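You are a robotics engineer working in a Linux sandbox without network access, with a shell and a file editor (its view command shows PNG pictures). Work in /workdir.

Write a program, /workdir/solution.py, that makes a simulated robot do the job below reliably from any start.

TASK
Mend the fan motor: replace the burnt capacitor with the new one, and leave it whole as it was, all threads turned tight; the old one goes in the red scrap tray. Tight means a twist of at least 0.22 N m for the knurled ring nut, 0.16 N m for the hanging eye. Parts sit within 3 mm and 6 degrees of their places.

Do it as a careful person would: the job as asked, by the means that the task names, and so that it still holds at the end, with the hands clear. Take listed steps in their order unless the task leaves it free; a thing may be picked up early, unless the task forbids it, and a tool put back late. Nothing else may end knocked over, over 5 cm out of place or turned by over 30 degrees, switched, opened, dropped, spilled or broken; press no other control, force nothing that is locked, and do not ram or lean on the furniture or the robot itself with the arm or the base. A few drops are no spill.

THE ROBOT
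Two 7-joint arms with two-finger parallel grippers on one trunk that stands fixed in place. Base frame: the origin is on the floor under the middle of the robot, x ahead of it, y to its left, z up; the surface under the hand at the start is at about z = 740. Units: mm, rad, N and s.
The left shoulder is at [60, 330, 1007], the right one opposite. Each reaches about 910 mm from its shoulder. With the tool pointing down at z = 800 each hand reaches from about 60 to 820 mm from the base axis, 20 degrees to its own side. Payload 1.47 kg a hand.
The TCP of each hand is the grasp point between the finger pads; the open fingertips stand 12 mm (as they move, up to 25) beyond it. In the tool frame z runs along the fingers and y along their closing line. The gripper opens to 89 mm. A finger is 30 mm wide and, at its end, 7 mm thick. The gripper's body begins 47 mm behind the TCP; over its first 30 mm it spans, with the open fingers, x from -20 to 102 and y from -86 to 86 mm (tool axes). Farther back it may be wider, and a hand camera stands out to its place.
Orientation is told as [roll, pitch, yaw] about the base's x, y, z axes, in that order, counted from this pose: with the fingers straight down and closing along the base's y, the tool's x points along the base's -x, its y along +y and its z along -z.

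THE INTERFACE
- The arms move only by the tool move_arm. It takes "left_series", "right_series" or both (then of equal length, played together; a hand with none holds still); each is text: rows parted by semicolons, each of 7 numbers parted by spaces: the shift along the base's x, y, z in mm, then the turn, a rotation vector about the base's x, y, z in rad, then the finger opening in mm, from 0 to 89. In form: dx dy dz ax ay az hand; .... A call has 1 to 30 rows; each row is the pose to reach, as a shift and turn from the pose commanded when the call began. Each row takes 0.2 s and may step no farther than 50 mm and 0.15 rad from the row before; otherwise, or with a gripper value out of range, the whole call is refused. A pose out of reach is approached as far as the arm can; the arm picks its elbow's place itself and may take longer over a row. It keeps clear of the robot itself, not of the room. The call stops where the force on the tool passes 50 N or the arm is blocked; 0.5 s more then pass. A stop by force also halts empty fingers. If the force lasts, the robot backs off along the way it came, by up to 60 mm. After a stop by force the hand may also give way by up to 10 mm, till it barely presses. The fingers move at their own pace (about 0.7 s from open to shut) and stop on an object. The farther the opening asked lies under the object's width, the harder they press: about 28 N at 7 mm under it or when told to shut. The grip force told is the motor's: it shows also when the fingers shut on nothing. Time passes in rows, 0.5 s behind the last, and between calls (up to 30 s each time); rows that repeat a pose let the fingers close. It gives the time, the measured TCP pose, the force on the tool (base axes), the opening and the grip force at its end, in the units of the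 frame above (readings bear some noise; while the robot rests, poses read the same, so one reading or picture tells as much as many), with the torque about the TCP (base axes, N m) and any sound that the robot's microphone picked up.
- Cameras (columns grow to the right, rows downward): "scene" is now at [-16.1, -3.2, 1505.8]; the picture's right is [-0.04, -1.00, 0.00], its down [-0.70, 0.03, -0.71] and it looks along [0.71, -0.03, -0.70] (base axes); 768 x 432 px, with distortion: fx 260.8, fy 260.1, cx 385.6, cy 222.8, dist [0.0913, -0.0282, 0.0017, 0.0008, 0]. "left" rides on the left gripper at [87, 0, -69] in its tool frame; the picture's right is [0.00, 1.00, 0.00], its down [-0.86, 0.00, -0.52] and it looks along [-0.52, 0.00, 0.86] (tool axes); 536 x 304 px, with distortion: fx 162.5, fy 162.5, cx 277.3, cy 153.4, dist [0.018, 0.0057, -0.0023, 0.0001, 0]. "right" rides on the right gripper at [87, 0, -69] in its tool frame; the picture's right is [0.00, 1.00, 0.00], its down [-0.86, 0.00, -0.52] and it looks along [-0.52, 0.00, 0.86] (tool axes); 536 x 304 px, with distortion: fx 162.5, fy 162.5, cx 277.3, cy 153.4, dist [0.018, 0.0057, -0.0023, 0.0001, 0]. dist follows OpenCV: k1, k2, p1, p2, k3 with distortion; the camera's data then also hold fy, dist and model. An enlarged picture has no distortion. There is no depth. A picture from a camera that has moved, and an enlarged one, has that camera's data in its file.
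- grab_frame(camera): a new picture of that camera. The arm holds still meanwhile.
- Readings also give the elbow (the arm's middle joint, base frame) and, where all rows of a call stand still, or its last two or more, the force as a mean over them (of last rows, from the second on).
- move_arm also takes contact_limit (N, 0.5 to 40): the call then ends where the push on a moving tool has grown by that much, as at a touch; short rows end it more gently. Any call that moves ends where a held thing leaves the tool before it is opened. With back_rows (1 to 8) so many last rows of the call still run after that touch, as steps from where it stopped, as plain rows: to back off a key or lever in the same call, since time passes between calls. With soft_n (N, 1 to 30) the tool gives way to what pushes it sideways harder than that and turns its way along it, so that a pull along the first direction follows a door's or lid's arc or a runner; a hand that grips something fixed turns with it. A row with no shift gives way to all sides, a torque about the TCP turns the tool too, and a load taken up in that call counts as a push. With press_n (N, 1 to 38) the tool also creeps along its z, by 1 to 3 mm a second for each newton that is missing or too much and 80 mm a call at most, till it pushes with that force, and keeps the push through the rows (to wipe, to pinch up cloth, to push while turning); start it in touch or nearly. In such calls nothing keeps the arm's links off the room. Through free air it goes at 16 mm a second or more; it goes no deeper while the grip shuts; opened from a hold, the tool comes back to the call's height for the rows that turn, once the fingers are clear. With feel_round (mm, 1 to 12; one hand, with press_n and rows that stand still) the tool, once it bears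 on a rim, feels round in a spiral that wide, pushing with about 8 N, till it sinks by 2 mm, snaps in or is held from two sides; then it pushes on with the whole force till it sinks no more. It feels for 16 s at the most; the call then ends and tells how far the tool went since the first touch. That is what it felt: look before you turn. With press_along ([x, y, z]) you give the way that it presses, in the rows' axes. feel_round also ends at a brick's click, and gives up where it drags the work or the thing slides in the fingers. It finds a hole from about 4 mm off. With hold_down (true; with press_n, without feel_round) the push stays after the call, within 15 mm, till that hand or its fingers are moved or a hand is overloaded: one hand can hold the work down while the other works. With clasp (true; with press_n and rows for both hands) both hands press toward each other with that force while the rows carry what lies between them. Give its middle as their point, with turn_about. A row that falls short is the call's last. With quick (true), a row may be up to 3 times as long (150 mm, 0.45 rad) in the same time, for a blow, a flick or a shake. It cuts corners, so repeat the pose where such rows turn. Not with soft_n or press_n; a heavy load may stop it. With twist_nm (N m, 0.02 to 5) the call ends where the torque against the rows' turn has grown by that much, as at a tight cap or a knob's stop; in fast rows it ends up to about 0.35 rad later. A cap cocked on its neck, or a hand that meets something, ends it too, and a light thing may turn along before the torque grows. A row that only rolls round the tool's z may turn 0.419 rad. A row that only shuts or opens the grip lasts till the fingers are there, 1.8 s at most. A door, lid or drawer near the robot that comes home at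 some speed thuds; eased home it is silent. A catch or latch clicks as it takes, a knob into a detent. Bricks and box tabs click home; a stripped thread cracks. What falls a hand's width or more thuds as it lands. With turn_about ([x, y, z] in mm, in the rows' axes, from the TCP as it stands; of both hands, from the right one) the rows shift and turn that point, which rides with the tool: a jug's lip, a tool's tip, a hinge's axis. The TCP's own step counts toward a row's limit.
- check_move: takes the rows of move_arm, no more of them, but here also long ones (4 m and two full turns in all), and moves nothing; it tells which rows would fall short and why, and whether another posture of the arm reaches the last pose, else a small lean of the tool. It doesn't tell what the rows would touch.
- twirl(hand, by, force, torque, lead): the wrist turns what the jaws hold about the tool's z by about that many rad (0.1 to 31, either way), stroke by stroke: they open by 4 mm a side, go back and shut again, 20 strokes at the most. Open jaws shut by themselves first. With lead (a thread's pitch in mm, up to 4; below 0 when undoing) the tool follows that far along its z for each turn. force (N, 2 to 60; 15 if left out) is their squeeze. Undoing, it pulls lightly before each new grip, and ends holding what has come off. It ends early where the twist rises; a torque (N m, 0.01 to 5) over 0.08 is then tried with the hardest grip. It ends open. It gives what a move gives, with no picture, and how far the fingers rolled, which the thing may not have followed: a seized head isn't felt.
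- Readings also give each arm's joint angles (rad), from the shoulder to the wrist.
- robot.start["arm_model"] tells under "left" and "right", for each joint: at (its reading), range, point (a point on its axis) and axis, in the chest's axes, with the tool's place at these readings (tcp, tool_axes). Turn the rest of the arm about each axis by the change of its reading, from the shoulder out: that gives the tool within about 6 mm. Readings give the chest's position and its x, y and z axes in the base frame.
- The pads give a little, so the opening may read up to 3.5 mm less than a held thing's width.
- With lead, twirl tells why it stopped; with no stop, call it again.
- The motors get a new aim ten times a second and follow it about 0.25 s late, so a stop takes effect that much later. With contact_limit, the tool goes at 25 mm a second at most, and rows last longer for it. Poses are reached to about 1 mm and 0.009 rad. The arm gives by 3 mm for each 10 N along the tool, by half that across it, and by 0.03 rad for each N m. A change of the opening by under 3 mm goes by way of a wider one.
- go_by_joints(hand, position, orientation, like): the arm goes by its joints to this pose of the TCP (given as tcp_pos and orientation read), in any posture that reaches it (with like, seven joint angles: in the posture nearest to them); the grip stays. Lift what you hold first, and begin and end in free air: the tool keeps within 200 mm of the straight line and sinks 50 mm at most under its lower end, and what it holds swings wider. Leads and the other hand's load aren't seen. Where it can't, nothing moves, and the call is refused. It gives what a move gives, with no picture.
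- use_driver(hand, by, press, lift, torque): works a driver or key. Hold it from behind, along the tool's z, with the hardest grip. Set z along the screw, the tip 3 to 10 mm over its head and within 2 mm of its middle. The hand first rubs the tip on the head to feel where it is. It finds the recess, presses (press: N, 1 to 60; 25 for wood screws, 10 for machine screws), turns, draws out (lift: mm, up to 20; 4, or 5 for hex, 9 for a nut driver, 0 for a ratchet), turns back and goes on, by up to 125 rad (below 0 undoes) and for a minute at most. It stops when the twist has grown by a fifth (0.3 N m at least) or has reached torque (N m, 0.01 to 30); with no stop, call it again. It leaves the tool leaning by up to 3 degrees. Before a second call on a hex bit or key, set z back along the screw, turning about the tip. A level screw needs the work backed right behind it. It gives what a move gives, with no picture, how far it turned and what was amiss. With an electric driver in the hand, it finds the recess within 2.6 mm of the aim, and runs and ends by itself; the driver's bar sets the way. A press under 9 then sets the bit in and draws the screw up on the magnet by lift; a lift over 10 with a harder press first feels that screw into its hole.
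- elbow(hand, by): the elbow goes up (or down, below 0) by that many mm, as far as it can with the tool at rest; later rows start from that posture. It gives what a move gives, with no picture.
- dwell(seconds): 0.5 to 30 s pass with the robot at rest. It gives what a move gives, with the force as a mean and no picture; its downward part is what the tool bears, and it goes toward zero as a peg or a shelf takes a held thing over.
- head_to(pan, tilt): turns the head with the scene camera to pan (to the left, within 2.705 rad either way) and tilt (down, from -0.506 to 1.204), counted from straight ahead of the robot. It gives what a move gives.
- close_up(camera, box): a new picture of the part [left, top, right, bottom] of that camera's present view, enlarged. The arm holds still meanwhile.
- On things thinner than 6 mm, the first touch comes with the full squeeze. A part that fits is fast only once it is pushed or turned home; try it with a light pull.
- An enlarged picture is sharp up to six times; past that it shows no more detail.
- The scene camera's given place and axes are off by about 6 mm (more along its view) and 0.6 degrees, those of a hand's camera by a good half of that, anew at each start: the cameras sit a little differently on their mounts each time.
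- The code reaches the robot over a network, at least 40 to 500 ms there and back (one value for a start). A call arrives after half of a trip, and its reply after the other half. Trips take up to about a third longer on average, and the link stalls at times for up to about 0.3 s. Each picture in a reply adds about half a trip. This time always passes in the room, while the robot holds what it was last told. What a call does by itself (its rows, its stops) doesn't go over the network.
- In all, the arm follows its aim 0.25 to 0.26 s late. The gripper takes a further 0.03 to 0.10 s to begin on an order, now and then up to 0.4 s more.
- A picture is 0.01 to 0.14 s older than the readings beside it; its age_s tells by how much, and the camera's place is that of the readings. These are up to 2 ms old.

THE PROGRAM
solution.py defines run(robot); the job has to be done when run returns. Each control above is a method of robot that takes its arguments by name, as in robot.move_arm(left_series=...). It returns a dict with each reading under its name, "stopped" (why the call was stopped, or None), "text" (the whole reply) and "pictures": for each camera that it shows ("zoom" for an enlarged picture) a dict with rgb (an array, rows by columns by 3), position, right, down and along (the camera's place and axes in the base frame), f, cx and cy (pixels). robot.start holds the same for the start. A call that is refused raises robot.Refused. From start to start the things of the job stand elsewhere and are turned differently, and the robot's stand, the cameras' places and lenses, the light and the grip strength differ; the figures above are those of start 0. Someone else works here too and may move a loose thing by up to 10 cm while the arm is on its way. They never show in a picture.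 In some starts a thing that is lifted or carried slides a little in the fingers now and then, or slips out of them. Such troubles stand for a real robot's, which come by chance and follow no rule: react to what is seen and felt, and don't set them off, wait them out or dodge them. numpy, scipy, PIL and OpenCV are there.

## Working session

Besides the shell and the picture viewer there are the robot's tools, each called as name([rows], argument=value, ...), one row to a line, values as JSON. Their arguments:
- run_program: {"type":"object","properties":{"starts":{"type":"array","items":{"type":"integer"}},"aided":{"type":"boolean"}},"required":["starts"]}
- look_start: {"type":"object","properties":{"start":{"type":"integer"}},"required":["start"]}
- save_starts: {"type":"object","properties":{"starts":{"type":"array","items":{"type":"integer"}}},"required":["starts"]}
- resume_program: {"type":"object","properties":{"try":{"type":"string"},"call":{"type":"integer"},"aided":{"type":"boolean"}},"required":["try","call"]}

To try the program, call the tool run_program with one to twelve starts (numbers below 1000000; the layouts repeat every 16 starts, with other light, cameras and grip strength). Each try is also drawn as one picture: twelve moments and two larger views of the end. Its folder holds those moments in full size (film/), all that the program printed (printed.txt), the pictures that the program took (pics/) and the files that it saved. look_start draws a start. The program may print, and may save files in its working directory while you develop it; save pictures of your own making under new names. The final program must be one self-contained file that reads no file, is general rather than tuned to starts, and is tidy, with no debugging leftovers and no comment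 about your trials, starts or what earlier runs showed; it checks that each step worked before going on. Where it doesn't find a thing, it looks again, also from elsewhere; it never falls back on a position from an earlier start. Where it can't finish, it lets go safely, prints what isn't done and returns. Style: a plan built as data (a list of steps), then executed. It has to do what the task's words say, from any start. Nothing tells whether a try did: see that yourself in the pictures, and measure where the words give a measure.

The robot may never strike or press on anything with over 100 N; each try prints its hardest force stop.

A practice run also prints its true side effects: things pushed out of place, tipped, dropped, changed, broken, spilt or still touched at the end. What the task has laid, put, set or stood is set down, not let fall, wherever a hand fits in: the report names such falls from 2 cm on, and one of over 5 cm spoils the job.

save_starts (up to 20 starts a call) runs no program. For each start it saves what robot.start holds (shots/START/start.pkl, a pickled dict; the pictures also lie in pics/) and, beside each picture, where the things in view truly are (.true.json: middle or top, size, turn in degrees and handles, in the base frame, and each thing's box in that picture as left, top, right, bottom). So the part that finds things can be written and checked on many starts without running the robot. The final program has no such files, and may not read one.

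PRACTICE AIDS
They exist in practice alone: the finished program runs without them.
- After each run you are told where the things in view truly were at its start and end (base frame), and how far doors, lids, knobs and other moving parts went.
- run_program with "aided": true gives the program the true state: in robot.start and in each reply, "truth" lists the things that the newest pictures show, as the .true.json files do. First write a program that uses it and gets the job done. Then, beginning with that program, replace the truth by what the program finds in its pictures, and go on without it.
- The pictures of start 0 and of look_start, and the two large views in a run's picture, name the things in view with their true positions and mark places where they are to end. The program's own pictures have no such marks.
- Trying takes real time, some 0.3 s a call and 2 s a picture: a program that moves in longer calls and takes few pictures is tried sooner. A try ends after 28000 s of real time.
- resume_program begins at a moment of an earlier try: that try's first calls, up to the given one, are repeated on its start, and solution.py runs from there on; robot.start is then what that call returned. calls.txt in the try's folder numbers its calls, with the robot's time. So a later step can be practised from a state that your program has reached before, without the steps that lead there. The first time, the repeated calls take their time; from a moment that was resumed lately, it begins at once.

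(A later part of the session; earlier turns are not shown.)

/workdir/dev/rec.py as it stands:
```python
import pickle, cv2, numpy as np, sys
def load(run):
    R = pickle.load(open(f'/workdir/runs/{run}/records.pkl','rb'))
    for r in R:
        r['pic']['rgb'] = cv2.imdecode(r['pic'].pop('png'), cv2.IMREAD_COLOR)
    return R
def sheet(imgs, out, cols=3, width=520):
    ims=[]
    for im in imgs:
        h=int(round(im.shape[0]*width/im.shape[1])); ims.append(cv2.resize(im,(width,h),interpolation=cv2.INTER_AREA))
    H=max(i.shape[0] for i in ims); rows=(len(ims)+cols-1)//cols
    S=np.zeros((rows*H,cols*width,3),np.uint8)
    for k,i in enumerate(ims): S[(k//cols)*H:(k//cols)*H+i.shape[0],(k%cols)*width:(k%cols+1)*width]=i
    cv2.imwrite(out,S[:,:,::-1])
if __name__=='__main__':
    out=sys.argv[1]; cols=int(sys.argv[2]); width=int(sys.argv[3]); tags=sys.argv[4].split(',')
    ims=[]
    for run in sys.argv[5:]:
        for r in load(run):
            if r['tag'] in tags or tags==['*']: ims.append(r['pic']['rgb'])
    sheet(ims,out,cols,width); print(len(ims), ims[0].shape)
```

```bash
cd /workdir && cat src/40_bench.py src/50_mover.py src/55_finder.py
```

```text
# ---------------------------------------------------------------- the bench

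CELL = 4.0
GRID = np.stack(np.meshgrid(np.arange(100, 1200, CELL), np.arange(-760, 860, CELL), indexing="ij"), -1)


def cell_of(points):
    index = np.clip(np.round((points[..., :2] - GRID[0, 0]) / CELL), 0, np.array(GRID.shape[:2]) - 1).astype(int)
    return index[..., 0], index[..., 1]


def relief(pieces):
    """A chart of the tops of convex pieces."""
    chart = np.zeros(GRID.shape[:2], np.float32)
    for piece in sorted(pieces, key=lambda piece: piece[:, 2].max()):
        corners = np.int32((piece[:, 1::-1] - GRID[0, 0, ::-1]) / CELL * 16)
        cv2.fillConvexPoly(chart, cv2.convexHull(corners), float(piece[:, 2].max()), shift=4)
    return chart


def disc(radius):
    return cv2.getStructuringElement(cv2.MORPH_ELLIPSE, (2 * round(radius / CELL) + 1,) * 2)


def widened(chart, margin):
    return cv2.dilate(np.float32(chart), disc(margin))


def patches(mask, narrowest):
    """The connected patches of a mask without its narrow parts: for each cell, the area of its patch."""
    _, labels, stats, _ = cv2.connectedComponentsWithStats(cv2.morphologyEx(np.uint8(mask), cv2.MORPH_OPEN, disc(narrowest / 2)))
    return (labels > 0) * stats[labels, cv2.CC_STAT_AREA] * CELL ** 2


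def hull(mask):
    return relief([np.c_[GRID[mask], np.ones(mask.sum())]] if mask.any() else []) > 0


def overlap(terrain, points):
    """How far a cloud of points (or each of several) must rise to be clear of a terrain."""
    return (terrain[cell_of(points)] - points[..., 2]).max(-1)


class Bench:
    """What is known of the table: where it is free, and where the motor, the leaflet and the loose things are."""

    def __init__(self):
        self.level = 740.0
        self.free = self.top = np.zeros(GRID.shape[:2], bool)
        self.leaflet = np.zeros(GRID.shape[:2], np.float32)
        self.motor, self.eye_yaw = None, 0.0
        self.poses = {}  # of the parts that rest somewhere
        self.lost = {}   # the parts to be looked for, each with the point where to look first

    def cells(self, height=0.0):
        return np.dstack([GRID, np.full(GRID.shape[:2], self.level + height)])

    def chart(self, view):
        """Finds the table top, the motor and the leaflet in a picture from the head."""
        areas = patches(view.sample(view.tint("grey") * (view.slopes[0] < 0.025), self.cells()) > 0.5, 12)
        self.free = areas >= max(areas.max(), 1)
        self.top = hull(self.free)
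        radii = np.hypot(*np.mgrid[-32:33, -32:33]) * CELL
        housing, board = np.float32(radii < 80), np.float32((radii > 85) & (radii < 125))
        cream = cv2.filter2D(view.sample(view.tint("cream"), self.cells(HOUSING_HEIGHT)), -1, housing / housing.sum())
        wood = cv2.filter2D(view.sample(view.tint("wood"), self.cells(BOARD_HEIGHT)), -1, board / board.sum())
        likeness = cream * wood * self.top
        if likeness.max() < 0.08:
            raise Trouble("the motor is not in sight")
        self.place_motor(upright(self.cells()[likeness == likeness.max()][0]))
        outline = self.motor.carry(turned((150, 0), (120, 62), (80, 120), (35, 215)))
        behind_motor = relief([view.on_level(view.project(outline), self.level)]) > 0
        paper = widened(view.sample(view.tint("cream") + view.tint("white"), self.cells()) > 0.5, 4) > 0
        behind_leaflet = hull(patches(paper & self.top & ~self.free & ~behind_motor, 16) > 60 ** 2)
        self.leaflet = np.minimum(LEAFLET_SLOPE * CELL * np.cumsum(behind_leaflet, axis=0), LEAFLET_HEIGHT)

    def place_motor(self, pose, parts=(EYE, NUT, CANOPY, CLIP, OLD)):
        self.motor, self.level = pose, pose.pos[2]
        self.poses.update({part: self.seat(part) for part in parts})

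    def lose(self, part, pose=None):
        """Notes that a part is no longer where it was thought to be."""
        self.lost[part] = self.poses.pop(part, pose).carry(part.middle)

    def seat(self, part):
        return self.motor @ upright([part.seat[0], 0.0, part.seat[1]], self.eye_yaw if part is EYE else 0.0)

    def on_seat(self, part):
        """Whether a part stands in its place on the motor, be it home or loose."""
        local = self.seat(part).inverse() @ self.poses.get(part, upright([0, 0, 0]))
        return np.hypot(*local.pos[:2]) < 6 and -4 < local.pos[2] < 22 and local.axes[2, 2] > 0.96

    def in_tray(self, part):
        return part in self.poses and (np.abs((self.poses[TRAY].inverse() @ self.poses[part]).carry(part.middle)) < [45, 60, 30]).all()

    def terrain(self, margin, skip=()):
        """A chart of the heights of all that stands on the table, widened by a margin."""
        pieces = [self.motor.carry(piece) for piece in BOARD + HOUSING + FITTINGS]
        pieces += [pose.carry(piece) for part, pose in self.poses.items() if part not in skip for piece in part.pieces]
        return widened(np.maximum(relief(pieces), self.level + self.leaflet), margin)

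    def airspace(self):
        """The heights that a travelling hand stays above. A lost part may be anywhere."""
        unseen = max((2 * part.radius if part.toppled else part.height for part in self.lost), default=0.0)
        return np.maximum(self.terrain(14), self.level + unseen) + 20

    def spots(self, room):
        """Places on the table that are far enough from its edge and from all that stands on it."""
        free = self.free & (self.terrain(0) < self.level + 1)
        return self.cells()[::4, ::4][cv2.distanceTransform(np.uint8(free), cv2.DIST_L2, 5)[::4, ::4] * CELL > room]

    def supports(self, part, place):
        """The heights of what a part may rest on near a place."""
        if part is TRAY:
            return [self.level]
        near = level_distance(GRID, place) < part.radius + 15
        heights, counts = np.unique(self.terrain(0, [part])[near], return_counts=True)
        heights = list(heights[(counts > 0.2 * counts.max(initial=0)) | (heights < self.level + 1)]) or [self.level]
        if level_distance(self.seat(part).pos, place) < 30:
            heights += [self.seat(part).pos[2], self.seat(part).pos[2] + 7]
        return heights

    def sightings(self, view, part):
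        """Places where a picture shows a part's colour: first on the open table, then on the motor and in the tray."""
        view = view.shrunk(min(1.0, 0.6 * (view.pos[2] - self.level) / view.f))
        ground = view.on_level(np.dstack(np.mgrid[:view.rgb.shape[0], :view.rgb.shape[1]][::-1]), self.level)
        terrain, points = self.terrain(12), ground.copy()
        for z in np.arange(self.level + 4, min(view.pos[2] - 20, terrain.max()), 8):
            higher = view.pos + (ground - view.pos) * (view.pos[2] - z) / (view.pos[2] - self.level)
            hit = terrain[cell_of(higher)] >= z
            points[hit] = higher[hit]
        cells = cell_of(points)
        covered = terrain > self.terrain(12, [other for other in self.poses if other is not TRAY])
        known = (covered | (widened(self.leaflet, 12) > 0) | ~self.top)[cells] | (level_distance(GRID[cells], points) > CELL)
        distances = np.linalg.norm(points - view.pos, axis=-1)
        share = ramp(view.tint(part.tint, view.f / np.median(distances)), 0.4, 0.7) * ~known
        areas = share * (distances / view.f) ** 2 * (((points - view.pos) @ view.pose.axes[:, 2]) / distances) ** 3
        places = []
        for zone in (points[..., 2] < self.level + 1, points[..., 2] >= self.level + 1):
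            chart = np.zeros(GRID.shape[:2], np.float32)
            np.add.at(chart, cells, areas * zone)
            for _ in range(3):
                mass = cv2.filter2D(chart, -1, np.float32(disc(1.2 * part.radius)))
                if mass.max() < 0.2 * part.size ** 2:
                    break
                peak = GRID[mass == mass.max()][0]
                near = zone & (level_distance(GRID[cells], peak) < 1.2 * part.radius + 2 * CELL)
                place = np.average(points[near], axis=0, weights=areas[near])
                places.append(view.on_level(view.project(place), place[2] + part.height / 2))
                chart[level_distance(GRID, peak) < 2 * part.radius] = 0
        return places


# ---------------------------------------------------------------- getting about

def upper_corners(values):
    """The indices of the corners of the upper hull of evenly spaced values."""
    corners = []
    for k, value in enumerate(values):
        while len(corners) > 1:
            a, b = corners[-2:]
            if values[b] > values[a] + (value - values[a]) * (b - a) / (k - a) + 4:
                break
            corners.pop()
        corners.append(k)
    return corners


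class Mover:
    """Takes the hands about over the bench, one at a time."""

    def __init__(self, robot):
        self.robot = robot
        self.hands = self.left, self.right = Hand(robot, "left"), Hand(robot, "right")
        self.bench = Bench()
        self.working = None

    def rest(self):
        """Takes the working hand up and aside."""
        if self.working:
            self.travel(self.working, self.working.rest_pose())
            self.working = None

    def travel(self, hand, goal):
        """Takes a hand to a pose, over whatever stands in the way. Close to things it comes down gently."""
        if self.working is not hand:
            self.rest()
            self.working = hand
        swing, outline = hand.swing_to(goal), hand.outline()
        way, _ = hand.way_to(goal, swing)
        shares = np.linspace(0, 1, 41)
        lifts = np.maximum(overlap(self.bench.airspace(), np.array([way(t).carry(outline) for t in shares])), 0)
        corners = upper_corners(lifts)
        for before, k in zip([0] + corners, corners):
            if k or lifts[0] > 3:
                hand.go(hand.drawn_in(way(shares[k]).shifted(lifts[k] * UP)), swing * (shares[k] - shares[before]))
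                if hand.stopped:
                    hand.stay(4)
                    raise Trouble(f"the {hand.side} hand was stopped on its way")
        if lifts[-1] > 1:
            hand.go(goal, step=5, contact_limit=8)
        hand.expect(goal)

    def come_down(self, hand, tool, part):
        """Brings the open fingers down round a part."""
        top = self.bench.poses[part].carry(part.points)[:, 2].max()
        above = tool.shifted((top + 20 - tool.carry(hand_points(hand.grip))[:, 2].min()) * UP)
        self.travel(hand, above)
        hand.settle(above, within=1.5)
        if not hand.go(tool, step=5, contact_limit=8) and hand.pos[2] > tool.pos[2] + 2:
            self.bench.lose(part)
            hand.go(above, step=10)
            raise Trouble(f"the fingers met something at the {part.name}")
        hand.settle(tool)

    def touch_top(self, part, reach, force):
        """Feels for a part on its seat with the fingertips and presses on it; tells how far it stands over the seat."""
        hand = self.left
        opening = 0.0 if part is EYE else 8.0 if part.seat[0] else 22.0
        top = self.bench.seat(part).pos + (part.height + fingertip(opening)) * UP
        if level_distance(hand.pos, top) < 5 and hand.pose.axes[2, 2] < -0.999:
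            above = tool_pose(top + reach * UP, hand.pose.yaw)
            hand.go(above, step=15)
        else:
            above = tool_pose(top + reach * UP, self.bench.motor.yaw)
            self.travel(hand, above)
        hand.set_grip(opening)
        hand.settle(above, within=1.0)
        excess = -math.inf
        if hand.lower(reach + 9):
            hand.stay(6, press_n=force)
            excess = hand.pos[2] - top[2]
        hand.shift(20 * UP, step=10)
        return excess


# ---------------------------------------------------------------- finding things

class Finder(Mover):
    """Keeps the bench up to date from the cameras and by touch."""

    def __init__(self, robot):
        super().__init__(robot)
        self.head = Camera(robot)
        self.cameras = {hand: Camera(robot, hand) for hand in self.hands}

    def overview(self):
        self.rest()
        return self.head.look(block((260, 1050), (-480, 620), (self.bench.level,)))

    def survey(self):
        """Takes the arms out of the head's view and charts the table."""
        bench = self.bench
        for hand in self.hands:
            hand.grip = 89.0
            if not hand.go(hand.rest_pose(), hand.swing_to(hand.rest_pose())):
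                raise Trouble(f"the {hand.side} hand did not get out of the way")
        self.robot.head_to(pan=0.0, tilt=0.8)
        self.head.look()
        view = self.overview()
        self.head.learn_grey(bench.cells()[40:175:4, 90:290:4].reshape(-1, 3), view)
        bench.chart(view)
        for camera in self.cameras.values():
            camera.learn_grey(bench.spots(20))
        for part in (NEW, TRAY):
            bench.lost[part] = next(iter(bench.sightings(view, part)), bench.motor.pos)

    def measure_motor(self):
        """Looks at the motor's vents from all sides and touches its top; this also calibrates the left camera."""
        hand, camera, bench = self.left, self.cameras[self.left], self.bench
        hand.grip = 89.0
        sightings = []
        for roll, lean in ((2.4, 0.0), (1.6, 0.3), (0.8, 0.0), (0.0, 0.4), (-0.8, 0.0), (-1.6, -0.3), (-2.4, 0.0)):
            foot = bench.motor.pos
            inward = unit((hand.shoulder - foot) * [1, 1, 0])
            tool = tool_pose(foot + 240 * UP + 45 * inward, hand.bearing(foot) + math.pi + roll, lean)
            self.travel(hand, tool.shifted(-tool.axes[:, 2] * [120, 120, 0]))
            view = camera.look(turned((95 if sightings else 130, HOUSING_HEIGHT)) + foot)
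            if vents := find_vents(view, foot, bench.level + HOUSING_HEIGHT):
                sightings.append((camera.reading, vents[0]))
                bench.place_motor(upright([*vents[1], bench.level]))
        if len(sightings) < 5:
            raise Trouble("the motor's vents are not in sight")
        bench.place_motor(calibrate(camera, sightings, bench.motor.pos, 10.0))
        excess = self.touch_top(EYE, 15, 4.0)
        if not abs(excess) < 8:
            raise Trouble("the top of the motor is not where it was seen")
        bench.place_motor(calibrate(camera, sightings, bench.motor.pos + excess * UP, 0.1))

    # ------------------------------------------------------------ looking closely

    def viewpoint(self, hand, target, distance, yaw, part=None):
        """A pose near a yaw from which a hand's camera sees a point from at least a distance, or None."""
        mount, outline = self.cameras[hand].mount, hand.outline()
        airspace, terrain = self.bench.airspace(), self.bench.terrain(0, [part])
        choices = itertools.product((0, 30, 60, 100, 150), (0.0, 0.3, 0.55, -0.25), SWINGS)
        for farther, lean, swing in sorted(choices, key=lambda c: c[0] / 150 + abs(c[1]) + abs(c[2])):
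            tool = tool_pose([0, 0, 0], yaw + swing, lean)
            tool = tool.shifted(target - (tool @ mount).carry((distance + farther) * UP))
            sight = np.linspace(target, (tool @ mount).pos, 40)[6:]
            if hand.reaches(tool) and overlap(airspace, tool.carry(outline)) < 0 and overlap(terrain, sight) < 0:
                return tool
        return None

    def look_at(self, part, place, hands, yaw=None):
        """Close pictures of a place, or None. The calibrated left camera takes two, a quarter turn apart."""
        distance = 140 + 1.2 * part.radius
        for hand in hands:
            if not hand.load:
                hand.grip = 89.0
            if tool := self.viewpoint(hand, place, distance, hand.pose.yaw if yaw is None else yaw, part):
                tools, views = [tool], []
                if hand is self.left:
                    tools.insert(0, self.viewpoint(hand, place, distance, tool.yaw - math.copysign(1.6, hand.roll_for(tool)), part))
                for tool in tools:
                    self.travel(hand, tool)
                    views.append(self.cameras[hand].look(ball(place, part.radius + 28)))
                return Matcher(views[::-1], part, place)
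        return None

    def inspect(self, part, place, hands=None, yaw=None):
        """Looks closely for a part near a place and notes how it rests; tells whether it is there."""
        for _ in range(3):
            matcher = self.look_at(part, place, hands or self.hands, yaw)
            if not matcher:
                return False
            known = self.bench.poses.get(part)
            match = matcher.fit_resting([[*place[:2], height] for height in self.bench.supports(part, place)], known)
            if not matcher.convinces(match):
                return False
            before, place = place, match.pose.carry(part.middle)
            self.bench.poses[part] = part.nearest_alike(match.pose, known)
            self.bench.lost.pop(part, None)
            if level_distance(before, place) < 20:
                break
        return True

    def confirm(self, part, hand, yaw=None):
        """Looks whether a part is still in its place, and for it if not."""
        if not self.inspect(part, self.bench.poses[part].carry(part.middle), [hand], yaw):
            self.bench.lose(part)
            self.search(part)

    def see_eye(self):
        """Finds which way the eye's ring stands on the shaft."""
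        pose = self.bench.poses[EYE]
        matcher = self.look_at(EYE, pose.carry(EYE.middle), [self.left], self.bench.motor.yaw + 0.7)
        match = matcher and matcher.fit([pose.spun(k * ROUND) for k in range(12)], 0, SPIN)
        if not match or match.outline < 0.3:
            raise Trouble("the hanging eye is not to be made out")
        self.bench.poses[EYE] = match.pose

    def note_eye(self):
        self.see_eye()
        self.bench.eye_yaw = self.bench.poses[EYE].yaw - self.bench.motor.yaw

    def see_socket(self):
        """Finds on which side of the shaft the clip sits."""
        bench = self.bench
        matcher = self.look_at(CANOPY, bench.seat(CANOPY).carry(25 * UP), [self.left], bench.motor.yaw)
        if not matcher:
            raise Trouble("no hand can look at the socket")
        matcher = Matcher(matcher.views, CLIP, bench.seat(CLIP).pos)
        motors = [bench.motor.spun(k * 2 * math.pi / VENT_COUNT) for k in range(VENT_COUNT)]
        matches = [matcher.judge(motor @ bench.motor.inverse() @ bench.seat(CLIP)) for motor in motors]
        best = np.argmax([match.score for match in matches])
        if matches[best].fill < 0.4:
            raise Trouble("the clip is not to be made out")
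        bench.place_motor(motors[best], (CLIP, OLD))

    # ------------------------------------------------------------ searching

    def look_round(self, place):
        """A wide picture of the table round a place, or None."""
        target = np.array([*place[:2], max(self.bench.terrain(10)[cell_of(place)], self.bench.level + 100)])
        for hand in self.hands:
            if tool := self.viewpoint(hand, target, 190, hand.pose.yaw):
                self.travel(hand, tool)
                return self.cameras[hand].look()
        return None

    def outlooks(self, place):
        """Pictures of the table: round a place, from the head, and from all sides of the motor."""
        yield self.look_round(place)
        yield self.overview()
        for k in range(6):
            yield self.look_round(self.bench.motor.carry(rot_z(k * math.pi / 3) @ [-170, 0, 0]))

    def search(self, part):
        """Finds a lost part."""
        bench = self.bench
        if part not in bench.lost:
            return
        place = bench.lost[part]
        if part in (EYE, NUT, CANOPY) and level_distance(place, bench.motor.pos) < 70:
            excess = self.touch_top(part, 225 - part.seat[1] - part.height, 4.0)
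            if -3 < excess < 20:
                bench.poses[part] = bench.seat(part).shifted(excess * UP)
                if part is EYE:
                    self.see_eye()
                del bench.lost[part]
                return
        if self.inspect(part, np.array([*place[:2], min(bench.supports(part, place))]) + part.middle):
            return
        tried = []
        for view in filter(None, self.outlooks(place)):
            for sighting in bench.sightings(view, part):
                if all(level_distance(sighting, other) > 15 for other in tried):
                    tried.append(sighting)
                    if self.inspect(part, sighting):
                        return
        raise Trouble(f"the {part.name} is nowhere to be seen")
```

```bash
cd /workdir && cat src/60_handler.py src/70_job.py src/80_plan.py
```

```text
# ---------------------------------------------------------------- picking up and setting down

@dataclass(frozen=True, eq=False)
class Grasp:
    hand: Hand
    tool: Pose            # in the part's frame
    width: float
    opening: float
    tipping: float = 0.0  # the turn about the closing line before the part is set down

    def fits(self, pose, terrain):
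        tool = pose @ self.tool
        return self.hand.reaches(tool) and overlap(terrain, tool.carry(hand_points(self.width, self.opening))) < -0.5


def plain_grasps(hand, part, pose):
    """The grasps with which an upright part goes on to the motor, the deeper ones first."""
    yaws = sorted(np.arange(0, 2 * math.pi - 0.01, part.period), key=lambda yaw: abs(hand.roll_for(pose.spun(yaw))))
    opening = part.opening if hand.side == "left" else min(part.width + 36, 89)
    return [Grasp(hand, tool_pose((part.grip + less) * UP, yaw), part.width, opening)
            for less in ((0, 5) if part.seat[0] else (0,)) for yaw in yaws]


def level_pinches(part, pose):
    """The pinches of a resting part that have a level closing line: the point, the tool's yaw and the width."""
    for (height, line, width), side in itertools.product(part.pinches, (1, -1)):
        x, y, z = side * pose.axes @ line
        if abs(z) < 0.3:
            yield height * UP, math.atan2(-x, y), width


def pinch_grasp(hand, part, pose, pinch, lean, tipping=0.0, deepest=6, skew=0.0):
    """The grasp whose pads cover a pinch best, with the fingertips clear of the table before and after the tipping."""
    point, yaw, width = pinch
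    axes = pose.axes.T @ tool_pose(point, yaw + skew, lean).axes
    aside, depth = (values.ravel() for values in np.mgrid[-12:13, -3:deepest + 1])
    cover = np.minimum(depth, 15 - np.abs(aside)) - 0.01 * np.abs(aside)
    for up, corner in itertools.product((pose.axes[2], turn(-tipping * axes[:, 1]) @ pose.axes[2]), (-15, 15)):
        heights = (point + np.outer(corner - aside, axes[:, 0]) + np.outer(depth, axes[:, 2])) @ up
        cover[heights < (part.points @ up).min() + 1.3] = -math.inf
    best = np.argmax(cover)
    tool = Pose(point - axes @ [aside[best], 0, fingertip(width) - depth[best]], axes)
    return Grasp(hand, tool, width, min(width + (22 if hand.side == "left" else 36) + 30 * abs(skew), 89), tipping)


def tipping_grasps(hand, part, pose):
    """The grasps by which a toppled part can be turned upright, or else on to its side."""
    grasps = []
    for pinch in level_pinches(part, pose):
        x, y, z = pose.axes[:, 2] @ rot_z(pinch[1])
        angle = math.atan2(-x, z) % (2 * math.pi)
        if abs(y) < 0.3 and 0.1 < angle < 3.6:
            tipping = min(angle, 1.7) if angle < 2.7 else math.pi / 2
            grasps.append(pinch_grasp(hand, part, pose, pinch, -0.36 * tipping, tipping))
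    return grasps


def any_grasps(hands, part, pose):
    """The grasps by which a part can be taken to a better place. A flat part turns to suit fingers that close askew."""
    choices = itertools.product((0.0, 0.2, -0.2, 0.4, -0.4, 0.6, -0.6), (0.0, 0.3, -0.3, 0.55, -0.55), (6, 1), hands)
    for lean, skew, deepest, hand in sorted(choices, key=lambda choice: abs(choice[0]) + abs(choice[1])):
        for pinch in level_pinches(part, pose):
            if pinch[2] < 20 or not skew:
                yield pinch_grasp(hand, part, pose, pinch, lean, deepest=deepest, skew=skew)


class Handler(Finder):
    """Picks parts up and sets them down."""

    def close_on(self, hand, part, width):
        opening = hand.grip
        hand.set_grip(0.0)
        if not width - 4.5 < hand.opening < width + 2.5:
            self.bench.lose(part)
            hand.set_grip(opening)
            raise Trouble(f"the fingers missed the {part.name}")
        hold = hand.pose.inverse() @ self.bench.poses.pop(part)
        hand.load, hand.load_width, hand.hold = part, width, hold.shifted(-hold.carry(part.middle) * Y)
        hand.snapped = False

    def let_go(self, hand, pose, opening):
        part, hand.load = hand.load, None
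        self.bench.poses[part] = pose
        hand.set_grip(opening)

    def pick(self, part, grasp):
        hand, pose = grasp.hand, self.bench.poses[part]
        hand.grip = grasp.opening
        self.come_down(hand, pose @ grasp.tool, part)
        self.close_on(hand, part, grasp.width)
        hand.shift(22 * UP, step=8)

    def set_down(self, hand, pose):
        """Lowers the held part till it rests, and lets it go."""
        part, tool = hand.load, pose @ hand.hold.inverse()
        self.travel(hand, tool.shifted(25 * UP))
        if not hand.lower(hand.pos[2] - tool.pos[2] + 12):
            raise Trouble(f"the {part.name} found nothing to rest on")
        error = hand.pos - tool.pos
        self.let_go(hand, pose.shifted(error * [1, 1, 0]), hand.load_width + 12)
        hand.shift(45 * UP, step=15)
        if abs(error[2]) > 5:
            self.confirm(part, hand)

    def useful_grasps(self, part, pose, taker):
        """The grasps that bring a part into the taker's hand as it is needed, or nearer to that."""
        if pose.stands:
            return plain_grasps(taker, part, pose)
        if part is OLD:
            return [pinch_grasp(taker, part, pose, pinch, 0.0) for pinch in level_pinches(part, pose)]
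        return tipping_grasps(taker, part, pose)

    def choose_grasp(self, part, taker, hands):
        """A grasp for one of the hands, or None; and whether it is the one that the taker needs."""
        pose = self.bench.poses[part]
        useful = self.useful_grasps(part, pose, taker) if taker in hands else []
        for grasps, margins in ((useful, (12, 4)), (any_grasps(hands, part, pose), (12, 4, 0))):
            for terrain, grasp in itertools.product((self.bench.terrain(margin, [part]) for margin in margins), grasps):
                if grasp.fits(pose, terrain):
                    return grasp, grasps is useful and not grasp.tipping
        return None, False

    def spot_for(self, hand, taker, tipping):
        """A pose on the table for the held part, from which the taker can go on."""
        part, terrain = hand.load, self.bench.terrain(15)
        axes = turn(tipping * hand.pose.axes[:, 1]) @ hand.pose.axes @ hand.hold.axes
        if axes[2, 2] > 0.99:
            axes = rot_z(Pose(hand.pos, axes).yaw)
        placing = Grasp(hand, hand.hold.inverse(), hand.load_width, hand.load_width + 12)
        least_roll = 1.0 if tipping > 0.8 else 0.0
        for room, grasps in ((50, self.useful_grasps(part, Pose(hand.pos, axes), taker)), (20, [])):
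            spots = [spot for spot in self.bench.spots(part.radius + room)
                     if all(280 < level_distance(spot, arm.shoulder) < 630 for arm in (hand, taker))]
            for spot, swing in itertools.product(sorted(spots, key=lambda spot: level_distance(spot, hand.pos)), SWINGS):
                pose = part.resting(rot_z(swing) @ axes, spot)
                if least_roll <= abs(hand.roll_for(pose @ placing.tool)) < 2.3 and placing.fits(pose.shifted(5 * UP), terrain):
                    if not grasps or any(abs(taker.roll_for(pose @ g.tool)) < 2.2 and g.fits(pose, terrain) for g in grasps):
                        return pose
        raise Trouble(f"there is no room for the {part.name}")

    def park(self, hand, taker, tipping=0.0):
        self.set_down(hand, self.spot_for(hand, taker, tipping))

    def fetch(self, part, taker):
        """Gets a part into the taker's hand; if need be it is first turned upright or taken to a better place."""
        hands = sorted(self.hands, key=lambda hand: hand is not taker)
        for _ in range(8):
            grasp, _ = self.choose_grasp(part, taker, hands)
            if not grasp:
                self.bench.lose(part)
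                break
            self.confirm(part, grasp.hand, (self.bench.poses[part] @ grasp.tool).yaw)
            grasp, needed = self.choose_grasp(part, taker, hands)
            if grasp and self.working in (self.left, grasp.hand):
                self.pick(part, grasp)
                if needed:
                    return
                self.park(grasp.hand, taker, grasp.tipping)
        raise Trouble(f"the fingers cannot get at the {part.name}")

    def free_hands(self):
        """Sets down what the hands hold; what is fast on the motor is let go there."""
        for hand in self.hands:
            if part := hand.load:
                if hand.comes_up():
                    self.park(hand, hand)
                else:
                    self.let_go(hand, hand.pose @ hand.hold, hand.load_width + 16)
                    self.bench.lose(part)


# ---------------------------------------------------------------- the work on the motor

LOOSEN, TIGHTEN = 1, -1


class Job(Handler):
    """The left hand does the work on the motor; the right one helps with what is out of its reach."""

    def way_out(self, part):
        inward = unit((self.left.shoulder - self.bench.motor.pos) * [1, 1, 0])
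        return [aside * inward + up * UP for aside, up in part.way_out]

    def grip_on_seat(self, part, direction=LOOSEN):
        """Grips a part on the motor, with room for the wrist to roll in a direction."""
        hand, pose = self.left, self.bench.poses[part]
        tools = [tool_pose(pose.pos + part.grip * UP, pose.yaw + yaw) for yaw in np.arange(0, 2 * math.pi - 0.01, part.period)]
        if part.seat[0]:
            tool = min(tools, key=lambda tool: abs(wrap(tool.yaw - self.bench.motor.yaw)))
        else:
            tool = min((tool for tool in tools if direction * hand.roll_for(tool) > -2.2), key=lambda tool: direction * hand.roll_for(tool))
        hand.grip = part.opening
        self.come_down(hand, tool, part)
        self.close_on(hand, part, part.width)

    def let_go_on_seat(self, part, height=0.0):
        foot = self.bench.seat(part).pos + height * UP
        self.let_go(self.left, upright(foot, (self.left.pose @ self.left.hold).yaw), part.opening)

    def regrip(self, part, height, direction):
        """Opens, rolls back as far as the wrist allows and grips the threaded part again."""
        hand = self.left
        self.let_go_on_seat(part, height)
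        back = -direction * part.period * math.floor((direction * hand.wrist_roll + ROLL_LIMIT + 0.1) / part.period)
        tool = tool_pose(self.bench.poses[part].pos + part.grip * UP, hand.pose.yaw + back)
        hand.roll(back)
        hand.settle(tool, tries=2)
        self.close_on(hand, part, part.width)

    # ------------------------------------------------------------ taking apart

    def unscrew(self, part, height):
        hand = self.left
        for _ in range(16):
            angle = ROLL_LIMIT - hand.wrist_roll
            rise = part.pitch * angle / (2 * math.pi)
            hand.roll(angle, rise, soft_n=2)
            height += rise
            if hand.comes_up():
                return
            self.regrip(part, height, LOOSEN)
        raise Trouble(f"the {part.name} does not come off its thread")

    def lift_out(self, part):
        hand = self.left
        seated = self.bench.seat(part).pos - hand.pose.axes @ hand.hold.pos
        for offset in self.way_out(part):
            if seated[2] + offset[2] > hand.pos[2] and not hand.go(Pose(seated + offset, hand.pose.axes), step=10):
                hand.stay(4)
                raise Trouble(f"the {part.name} does not come off")

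    def take_off(self, part):
        height = self.bench.poses[part].pos[2] - self.bench.seat(part).pos[2]
        self.grip_on_seat(part)
        if part.pitch:
            self.unscrew(part, height)
        else:
            self.left.shift(9 * UP, step=1.5)
        self.lift_out(part)

    def put_aside(self, part):
        """Takes a part off the motor and stands it on the table."""
        bench = self.bench
        self.search(part)
        if bench.on_seat(part):
            self.take_off(part)
        elif bench.poses[part].carry(part.points)[:, 2].min() > bench.level + 5:
            self.fetch(part, self.left)
        else:
            return
        self.park(self.left, self.left)

    def tray_place(self, hand, hold, axes):
        """A pose in the tray for the burnt capacitor, held in a way, or None; and how far the hand has to lean for it."""
        tray, terrain = self.bench.poses[TRAY], self.bench.terrain(8, [OLD])
        placing = Grasp(hand, hold.inverse(), OLD.width, OLD.width + 12)
        inward = unit((hand.shoulder - tray.pos) * [1, 1, 0])
        square = tray.yaw - Pose(tray.pos, axes @ hold.axes.T).yaw
        for lean, nearer, quarter in itertools.product((0.0, 0.2, 0.4), (0, 12), (0, 2, 1, 3)):
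            turned_axes = turn(lean * np.cross(UP, inward)) @ rot_z(square + quarter * math.pi / 2) @ axes
            pose = OLD.resting(turned_axes, tray.pos + TRAY_FLOOR * UP + nearer * inward)
            if placing.fits(pose.shifted(2 * UP), terrain) and abs(hand.roll_for(pose @ placing.tool)) < 2.6:
                return pose, lean
        return None, math.inf

    def scrap(self):
        """Lays the burnt capacitor in the tray and looks that it is there."""
        bench = self.bench
        self.search(TRAY)
        self.search(OLD)
        if not bench.in_tray(OLD):
            hand = min(self.hands, key=lambda hand: self.tray_place(hand, tool_pose(OLD.grip * UP, 0).inverse(), np.eye(3))[1])
            if bench.on_seat(OLD):
                self.take_off(OLD)
                if hand is not self.left:
                    self.park(self.left, hand)
            if not hand.load:
                self.fetch(OLD, hand)
            self.confirm(TRAY, hand)
            pose, _ = self.tray_place(hand, hand.hold, hand.pose.axes @ hand.hold.axes)
            if not pose:
                raise Trouble("the scrap tray is out of reach")
            self.set_down(hand, pose)
        self.confirm(TRAY, self.working)
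        self.confirm(OLD, self.working)
        if not bench.in_tray(OLD):
            bench.lose(TRAY)
            raise Trouble("the burnt capacitor is not in the tray")

    # ------------------------------------------------------------ putting together

    def bring_over(self, part):
        """Brings the held part over its seat; gives the tool's pose for the part seated."""
        hand, seat = self.left, self.bench.seat(part)
        spins = sorted(np.arange(0, 2 * math.pi - 0.01, part.period), key=lambda spin: abs(wrap(spin)))
        goals = [seat.spun(spin) @ hand.hold.inverse() for spin in spins]
        if part.pitch:
            goal = max((goal for goal in goals if hand.roll_for(goal) < 2.1), key=hand.roll_for)
        elif part.seat[0]:
            goal = min(goals, key=lambda goal: abs(wrap(goal.yaw - seat.yaw)))
        else:
            goal = next(goal for goal in goals if -3.0 < hand.roll_for(goal) < 2.5)
        first, *others = [goal.shifted(offset) for offset in self.way_out(part)[::-1]]
        self.travel(hand, first)
        for tool in others:
            hand.go(tool, step=6, contact_limit=5)
        return goal

    def sink_in(self, part, goal):
        """Lowers the held part on to its seat, or to the start of its thread; tells whether it got there."""
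        hand, end = self.left, goal.pos[2] + part.thread

        def is_down():
            return hand.snapped or hand.pos[2] < end + 3.5
        hand.settle(goal.shifted(self.way_out(part)[0]), within=0.8)
        if not hand.lower(hand.pos[2] - end - 12):
            hand.settle(goal.shifted((part.thread + 12) * UP), within=0.4)
            hand.lower(16)
        for _ in range(4):
            height = hand.pos[2]
            hand.stay(10, press_n=part.push, soft_n=3)
            if is_down():
                return True
            if hand.pos[2] > height - 3:
                break
        hand.stay(3, press_n=max(part.push, 8), feel_round=5)
        return is_down() or "held from two sides" in (hand.stopped or "")

    def offer(self, part):
        goal = self.bring_over(part)
        if self.left.stopped or not self.sink_in(part, goal):
            self.lift_out(part)
            raise Trouble(f"the {part.name} does not go into its place")

    def push_home(self, part):
        """Lets go and presses on the part; tells whether it is home."""
        if self.left.load:
            self.let_go_on_seat(part)
        return abs(self.touch_top(part, 15, part.push)) < 2.5 and (self.left.snapped or part is CANOPY)

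    def run_down(self, part):
        """Turns a part down its thread till the twist rises; tells whether it then stands on its seat."""
        hand = self.left
        for _ in range(3):
            if not hand.load:
                self.grip_on_seat(part, TIGHTEN)
            for _ in range(12):
                hand.roll(-ROLL_LIMIT - hand.wrist_roll, step=0.3, press_n=4, soft_n=2, twist_nm=0.1)
                if hand.stopped:
                    break
                self.regrip(part, 1.5, TIGHTEN)
            caught = bool(hand.stopped)
            self.let_go_on_seat(part, 1.0)
            if not caught:
                break
            if abs(self.touch_top(part, 22, 4.0)) < 2.5:
                return True
        return False

    def tighten(self, part):
        """Turns a part on in small steps till the twist has twice been well over what is asked, or once far over it."""
        hand, twists = self.left, [0.0, 0.0]
        self.grip_on_seat(part, TIGHTEN)
        for _ in range(24):
            hand.roll(-0.05, rest=3)
            twists = sorted([*twists, hand.twist])[-2:]
            if twists[0] > part.tight + 0.08 or twists[1] > part.tight + 0.2:
                break
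        self.let_go_on_seat(part)
        hand.shift(25 * UP, step=10)
        if np.mean(twists) < part.tight + 0.04:
            raise Trouble(f"the {part.name} is not tight")

    def mount(self, part):
        """Puts a part in its place on the motor and makes it fast."""
        self.search(part)
        if not self.bench.on_seat(part):
            self.fetch(part, self.left)
            self.offer(part)
        if not (self.run_down(part) if part.pitch else self.push_home(part)):
            self.bench.lose(part)
            self.put_aside(part)
            if part is NUT:  # it looks the same from both ends, but takes the thread from one only
                self.bench.poses[part] = self.bench.poses[part] @ Pose(part.height * UP, rot_y(math.pi))
            raise Trouble(f"the {part.name} did not go home")
        if part.pitch:
            self.tighten(part)


# ---------------------------------------------------------------- the plan

PLAN = [
    ("chart the table", Job.survey),
    ("measure the motor", Job.measure_motor),
    ("note how the hanging eye stands", Job.note_eye),
    ("find the new capacitor", Job.search, NEW),
    ("find the scrap tray", Job.search, TRAY),
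    ("unscrew the hanging eye", Job.put_aside, EYE),
    ("unscrew the ring nut", Job.put_aside, NUT),
    ("lift off the canopy", Job.put_aside, CANOPY),
    ("find the socket", Job.see_socket),
    ("pull off the clip", Job.put_aside, CLIP),
    ("lay the burnt capacitor in the scrap tray", Job.scrap),
    ("plug in the new capacitor", Job.mount, NEW),
    ("push on the clip", Job.mount, CLIP),
    ("put on the canopy", Job.mount, CANOPY),
    ("screw on the ring nut and tighten it", Job.mount, NUT),
    ("screw on the hanging eye and tighten it", Job.mount, EYE),
    ("take the hands clear", Job.rest),
]
ATTEMPTS = 7


def carry_out(job, action, *arguments):
    """Tries a step, each time from the state that the last trouble left; tells whether it is done."""
    for _ in range(ATTEMPTS):
        try:
            job.free_hands()
            action(job, *arguments)
            return True
        except Exception as trouble:  # whatever it is, the hands have to get the chance to let go safely
            print(f"Trouble: {trouble}.")
            if isinstance(trouble, Dropped):
                job.bench.lose(trouble.part, trouble.pose)
    return False


def run(robot):
    job = Job(robot)
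    for index, (_, action, *arguments) in enumerate(PLAN):
        if not carry_out(job, action, *arguments):
            carry_out(job, Job.rest)
            print("Not done: " + "; ".join(name for name, *_ in PLAN[index:-1]) + ".")
            return
    print("The fan motor is mended.")
```

```bash
cd /workdir && cat dev/refit.py && echo ------- && cat dev/fits.py && echo ------- && cat dev/watch.py && echo ------- && cat dev/inject.py && echo ------ && cat dev/log.py && echo ----- && cat dev/digest.py
```

```text
# refit.py filter runs...: repeats the logged fits with the present sources
exec(open('/workdir/dev/ds.py').read())
from multiprocessing import Pool
def one(run):
    R=load(run); out=[]
    for i,r in enumerate(R):
        e=r.get('extra') or {}
        if 'part' in e and eval(sys.argv[1]):
            part=PARTS[e['part']]; views=[view_of(q) for q in R[i-e['n']+1:i+1]][::-1]
            M=Matcher(views,part,np.array(e['places'][0])+part.middle); m=M.fit_resting(e['places'],None)
            t=entry(r,part); T=true_pose(r,part)
            err='absent' if not t else f"{np.round(m.pose.carry(part.middle)-(t['centre'] if part is not TRAY else T.carry(part.middle)),1)} yaw {math.degrees(wrap((m.pose.yaw-T.yaw)*2*math.pi/part.period)*part.period/2/math.pi):.0f} truetilt {t.get('tilt')}"
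            out.append(f"{run} {r['n']} {part.name[:7]} {r['camera'][0]} s {m.score:.2f} o {m.outline:.2f} f {m.fill:.2f} {'' if M.convinces(m) else 'BAD'} tilt {math.degrees(math.acos(np.clip(m.pose.axes[2,2],-1,1))):.0f} {err}")
    return out
with Pool(2) as p:
    for o in p.map(one,sys.argv[2:]): print(*o,sep='\n')
-------
# fits.py out cols filter runs...: overlays of the logged fits
exec(open('/workdir/dev/ds.py').read())
ims=[]
for run in sys.argv[4:]:
    R=load(run)
    for i,r in enumerate(R):
        e=r.get('extra') or {}
        if 'part' in e and eval(sys.argv[3]):
            part=PARTS[e['part']]
            for q in R[i-e['n']+1:i+1]:
                v=view_of(q); im=overlay(v,part,Pose(*e['pose']))
                t=true_pose(q,part)
                if t and not entry(q,part).get('tilt'): overlay(v,part,t,im,(255,0,255))
                cv2.putText(im,f"{run[4:]} {q['n']} {q['camera']}",(5,20),0,0.6,(255,255,0),2); ims.append(im)
sheet(ims,sys.argv[1],int(sys.argv[2]),480); print(len(ims))
-------

TRUE = {EYE: 'hanging eye', NUT: 'knurled ring nut', CANOPY: 'canopy', CLIP: 'retaining clip', OLD: 'burnt capacitor', NEW: 'new capacitor', TRAY: 'fan scrap tray'}
import time as _time, sys as _sys
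def _f(a, n=1): return np.round(np.asarray(a, float), n).tolist()
def _wrap(cls, name, after=None, before=None):
    fn = getattr(cls, name)
    def call(self, *a, **k):
        if before: before(self, *a, **k)
        r = fn(self, *a, **k)
        if after: after(self, r, *a, **k)
        return r
    setattr(cls, name, call)
def _looked(self, view, points=None):
    LOG.records[-1]['extra'] = dict(view=(view.pose.pos, view.pose.axes), grey=self.grey.copy())
_wrap(Camera, 'look', _looked)
def _truth(part, pose):
    t = next((t for t in (LOG.records[-1]['truth'] or []) if t['name'] == TRUE[part]), None)
    if not t: return ''
    if part is TRAY: return f"ERR {_f(pose.pos + [0, 0, 4] - t['top'])} yaw {math.degrees(wrap(2 * (pose.yaw - math.radians(t['yaw'] + 90))) / 2):.0f}"
    dy = math.degrees(wrap((pose.yaw - math.radians(t['yaw'] + (180 if part is EYE else 90))) * 2 * math.pi / part.period) * part.period / 2 / math.pi)
    return f"ERR {_f(pose.carry(part.middle) - t['centre'])} yaw {dy:.0f} true tilt {t.get('tilt')} at {t['centre']}"
def _fitted(self, m, places, known):
    LOG.records[-1]['extra'].update(part=self.part.name, places=places, n=len(self.views), pose=(m.pose.pos, m.pose.axes))
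    LOG.say('FIT', self.part.name, len(self.views), 'views', _f(m.pose.pos), 'tilt %.0f' % math.degrees(math.acos(np.clip(m.pose.axes[2, 2], -1, 1))), 'levels', _f([p[2] for p in places], 0),
            'score %.2f o %.2f f %.2f' % (m.score, m.outline, m.fill), 'GOOD' if self.convinces(m) else 'BAD', _truth(self.part, m.pose), 'cpu %.1f' % (_time.process_time() - self._t))
_wrap(Matcher, 'fit_resting', _fitted, lambda self, places, known: setattr(self, '_t', _time.process_time()))
_wrap(Mover, 'touch_top', lambda s, r, part, *a: LOG.say('TOP', part.name, '%.1f' % r, 'snapped', s.left.snapped))
_wrap(Finder, 'see_eye', lambda s, r: LOG.say('EYE', _truth(EYE, s.bench.poses[EYE])))
_wrap(Finder, 'see_socket', lambda s, r: LOG.say('SOCKET', _truth(CLIP, s.bench.poses[CLIP])))
_wrap(Finder, 'measure_motor', lambda s, r: LOG.say('MOTOR', _f(s.bench.motor.pos, 2), _f(s.bench.motor.yaw, 3), _truth(CANOPY, s.bench.poses[CANOPY])))
_wrap(Bench, 'sightings', lambda s, r, view, part: (LOG.records[-1]['extra'].update(sight=part.name), LOG.say('SIGHT', part.name, _f(r, 0), _truth(part, upright([0, 0, 0]))[-30:])))
_wrap(Handler, 'pick', None, lambda s, part, g: LOG.say('PICK', part.name, g.hand.side, 'tool', _f(g.tool.pos), 'lean %.2f' % math.acos(-np.clip((s.bench.poses[part] @ g.tool).axes[2, 2], -1, 1)), 'width', g.width, 'tipping %.2f' % g.tipping))
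_wrap(Handler, 'set_down', None, lambda s, hand, pose: LOG.say('SET', hand.load.name, _f(pose.pos), 'yaw %.2f' % pose.yaw))
_wrap(Job, 'offer', lambda s, r, part: LOG.say('OFFERED', part.name, _f((s.left.pose @ s.left.hold).pos - s.bench.seat(part).pos)))
_carry = carry_out
_print = print
def print(*a, **k):
    if k: return _print(*a, **k)
    _print(f'[{LOG._n}]', *a); LOG.say('PRINT', *a)
    e = _sys.exc_info()[1]
    if e and not isinstance(e, Trouble): LOG.say('CRASH', traceback.format_exc()); _print('CRASH')
def carry_out(job, action, *arguments):
    LOG.tag = action.__name__ + ''.join(' ' + a.name for a in arguments); LOG.say('=====', LOG.tag)
    return _carry(job, getattr(Job, action.__name__), *arguments)
-------

# dev only: lets carried parts fall now and then, to exercise the recoveries
import os as _os, re as _re
_seed = int(abs(sum(sum(v) for k, v in [(0, [0])])))
_state = dict(rng=None, count={})
_play = Hand.play
def _dropping_play(self, rows, **options):
    if _state['rng'] is None:
        _state['rng'] = np.random.default_rng(int(abs(sum(self.robot.start['left_tcp_pos']) * 10 + self.robot.start['pictures']['scene']['f'] * 100)))
    rng, part = _state['rng'], self.load
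    length = np.linalg.norm(rows[-1][:2])
    if part and not options and length > 40 and _state['count'].get(part.name, 0) < 1 and rng.random() < DROP_RATE * min(length, 200) / 200 and part.name in DROP_PARTS:
        _state['count'][part.name] = _state['count'].get(part.name, 0) + 1
        k = rng.integers(len(rows))
        rows = rows[:k + 3]
        text = "; ".join(" ".join(f"{v:.4f}" for v in [*row, min(self.load_width + 24, 89) if i >= k else self.grip]) for i, row in enumerate(rows))
        LOG.say('INJECT', part.name, 'at', np.round((self.pose @ self.hold).pos + rows[k][:3]))
        self.read(self.robot.move_arm(**{self.side + "_series": text}))
        return _play(self, [[0.0] * 6] * 3) if False else _dropped(self)
    return _play(self, rows, **options)
def _dropped(self):
    part, self.load = self.load, None
    raise Dropped(part, self.pose @ self.hold)
Hand.play = _dropping_play
DROP_RATE = 0.6
DROP_PARTS = ('hanging eye', 'ring nut', 'clip', 'burnt capacitor', 'new capacitor', 'canopy')
------

import pickle, traceback
class Logged:
    """Dev harness: logs every call to a file."""
    def __init__(self, robot):
        self._r = robot; self.start = robot.start; self.Refused = robot.Refused
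        self._f = open('log.txt', 'w'); self._n = 0; self.truth = {}; self.records = []; self.last = robot.start
        self._note(robot.start)
    def _note(self, r):
        for t in r.get('truth', []) or []: self.truth[t['name']] = t
    def say(self, *a):
        print('   #', *a, file=self._f, flush=True)
    def __getattr__(self, name):
        fn = getattr(self._r, name)
        def call(**kw):
            self._n += 1
            try: r = fn(**kw)
            except Exception as e:
                print(self._n, name, 'REFUSED', e, file=self._f, flush=True); raise
            s = 'right' if ('right_series' in kw or kw.get('hand') == 'right') else 'left'
            k2 = {k: v for k, v in kw.items() if not k.endswith('_series')}
            rows = kw.get(s + '_series', '').split(';')
            last = ' '.join(f'{float(v):.3g}' for v in rows[-1].split())
            if s + '_tcp_pos' in r:
                self.last = r
                print(f"{self._n} t={r['time']} {s[0]} {name if name != 'move_arm' else ''}[{len(rows)}: {last}]{k2 or ''} p={r[s+'_tcp_pos']} o={r[s+'_orientation']} F={r[s+'_wrist_force']} T={r[s+'_ft_torque']} op={r[s+'_opening']} j7={r[s+'_joint angles'][6]:.2f}",
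                      ('STOP ' + r['stopped'][:90].replace('(left hand): ', '').replace('stopped in ', '').replace('the force on the tool ', '')[:48]) if r['stopped'] else '',
                      [l[:160] for l in r['text'].split('\n') if not l.startswith(('left', 'right', 'chest', 'head', 'time', 'stop'))] or '', file=self._f, flush=True)
            else:
                print(self._n, name, last, k2, r['text'][:200] if name == 'check_move' else '', file=self._f, flush=True)
            if r.get('pictures'):
                self._note(r)
                for key, p in r['pictures'].items():
                    self.records.append(dict(n=self._n, tag=getattr(self, 'tag', ''), camera=kw.get('camera'), pic={k: v for k, v in p.items()}, truth=r.get('truth'), extra=getattr(self, 'extra', None),
                        state={k: v for k, v in self.last.items() if k.startswith(('left', 'right', 'time'))}))
            return r
        return call
    tag = ''; extra = None
    def close(self):
        self._f.close()
        for rec in self.records:
            rec['pic']['png'] = cv2.imencode('.png', rec['pic'].pop('rgb'))[1]
        pickle.dump(self.records, open('records.pkl', 'wb'))

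_run = run
def run(robot):
    global LOG
    LOG = Logged(robot)
    try:
        _run(LOG)
    except Exception:
        LOG.say(traceback.format_exc()); print(traceback.format_exc()[-300:])
    finally:
        LOG.close()
-----
# digest.py runs...: troubles, drops and doubtful fits
import sys,re
for run in sys.argv[1:]:
    print('==',run.split('/')[-1]); n=0; last=None; rep=0
    for l in open(run+'/log.txt'):
        m=re.match(r'(\d+) ',l)
        if m: n=int(m.group(1))
        l=l.strip(); out=None
        if 'passed its limit' in l or 'blocked' in l: out='FORCE '+l[:60]
        if l.startswith('# PRINT') and 'slipped' not in l: out=l[8:110]
        if l.startswith('# PRINT') and 'slipped' in l and not (last or '').startswith('INJECT'): out='NATURAL '+l[8:110]
        if l.startswith(('# INJECT','# CRASH')): out=l[2:60]
        if l.startswith('# FIT'):
            e=re.search(r'ERR \[([^\]]*)\] yaw (-?\d+)(?: true tilt (\d+))?',l); tilt=int(re.search(r' tilt (\d+)',l).group(1)); good='GOOD' in l
            err=max(abs(float(v)) for v in e.group(1).split(',')) if e else 99
            wrong=e and e.group(3) and abs(int(e.group(3))-tilt)>15 and not ('burnt' in l and abs(int(e.group(3))-tilt)==180) or e and 'new cap' in l and abs(int(e.group(2)))>20
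            if good and (err>(4 if '2 views' in l else 8) or wrong) or not good and err<10: out=re.sub(r'levels \[[^\]]*\] | cpu.*','',l[2:]).replace(', ',',')[:170]
        if out:
            if out!=last: print('  ',n,out)
            last=out
```

```bash
cd /workdir && export OMP_NUM_THREADS=1 && time python3 dev/fits.py /tmp/a.png 4 "e['part']=='new capacitor' and r['n'] in (339,369,399,426) and '29' in run or e['part']=='new capacitor' and r['n'] in (250,262,270,283) and '48' in run" runs/025_start29 runs/023_start48; cat dev/ds.py
```

```text
import sys,json,glob,time; sys.path.insert(0,'/workdir/dev')
from rec import *
import pickle
for f in sorted(glob.glob('/workdir/src/*.py')):
    if not (globals().get('PARTIAL') and f>'/workdir/src/4'): exec(open(f).read())
PARTS={p.name:p for p in (EYE,NUT,CANOPY,CLIP,OLD,NEW,TRAY)}
PARTS['knurled ring nut']=NUT
TRUE = {EYE: 'hanging eye', NUT: 'knurled ring nut', CANOPY: 'canopy', CLIP: 'retaining clip', OLD: 'burnt capacitor', NEW: 'new capacitor', TRAY: 'fan scrap tray'}
class FakeRobot:
    def __init__(s,k): s.start=pickle.load(open(f'/workdir/shots/{k%16}/start.pkl','rb'))
OFF=np.array([[0,-0.8555,-0.5178],[1,0,0],[0,-0.5178,0.8555]]).T@[86.6,0,-69.3]
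def start_of(run):
    return int(run.split('start')[1])
def mount_off(run,side):
    import os
    j=json.load(open(f'/workdir/runs/{run}/pics/000_{side}.json')); return j
def axes_of(p): return pose_of(p).axes
def view_of(r,grey=None):
    p=r['pic']; a=axes_of(p)
    if r['camera']=='scene': return View(p,pose_of(p),grey)
    if 'view' in (r.get('extra') or {}): return View(p,Pose(*r['extra']['view']),r['extra']['grey'])
    e=r['extra']['error']; tcp=np.array(r['state'][r['camera']+'_tcp_pos'])
    return View(p,Pose(tcp+a@(r['extra'].get('off',OFF)+e[:3]),a@turn(e[3:])),grey)
def tool_of(r):
    s=r['state']; c=r['camera']; return Pose(np.array(s[c+'_tcp_pos']),Rotation.from_euler('xyz',s[c+'_orientation']).as_matrix()@TOOL_DOWN)
def entry(r,part):
    for t in r['truth'] or []:
        if t['name']==TRUE[part]: return t
def true_pose(r,part):
    t=entry(r,part)
    if t is None: return None
    pos = np.array(t['top']) - [0, 0, 4] if part is TRAY else np.array([*t['centre'][:2], t['foot_top_z'][0]])
    return upright(pos, math.radians(t['yaw'] + (180 if part is EYE else 90)))
def overlay(v,part,pose,im=None,col=(0,255,0)):
    im=np.uint8(v.rgb).copy() if im is None else im
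    m=np.zeros(im.shape[:2],np.uint8)
    for piece in part.pieces: cv2.fillConvexPoly(m,cv2.convexHull(np.int32(np.round(v.project(pose.carry(piece))*16))),255,cv2.LINE_8,4)
    cs,_=cv2.findContours(m,cv2.RETR_LIST,cv2.CHAIN_APPROX_NONE); cv2.drawContours(im,cs,-1,col,1); return imTraceback (most recent call last):
  File "/workdir/dev/fits.py", line 5, in <module>
    R=load(run)
  File "/workdir/dev/rec.py", line 3, in load
    R = pickle.load(open(f'/workdir/runs/{run}/records.pkl','rb'))
                    ~~~~^^^^^^^^^^^^^^^^^^^^^^^^^^^^^^^^^^^^^^^^^
FileNotFoundError: [Errno 2] No such file or directory: '/workdir/runs/runs/025_start29/records.pkl'

real	0m1.736s
user	0m1.207s
sys	0m0.250s
```

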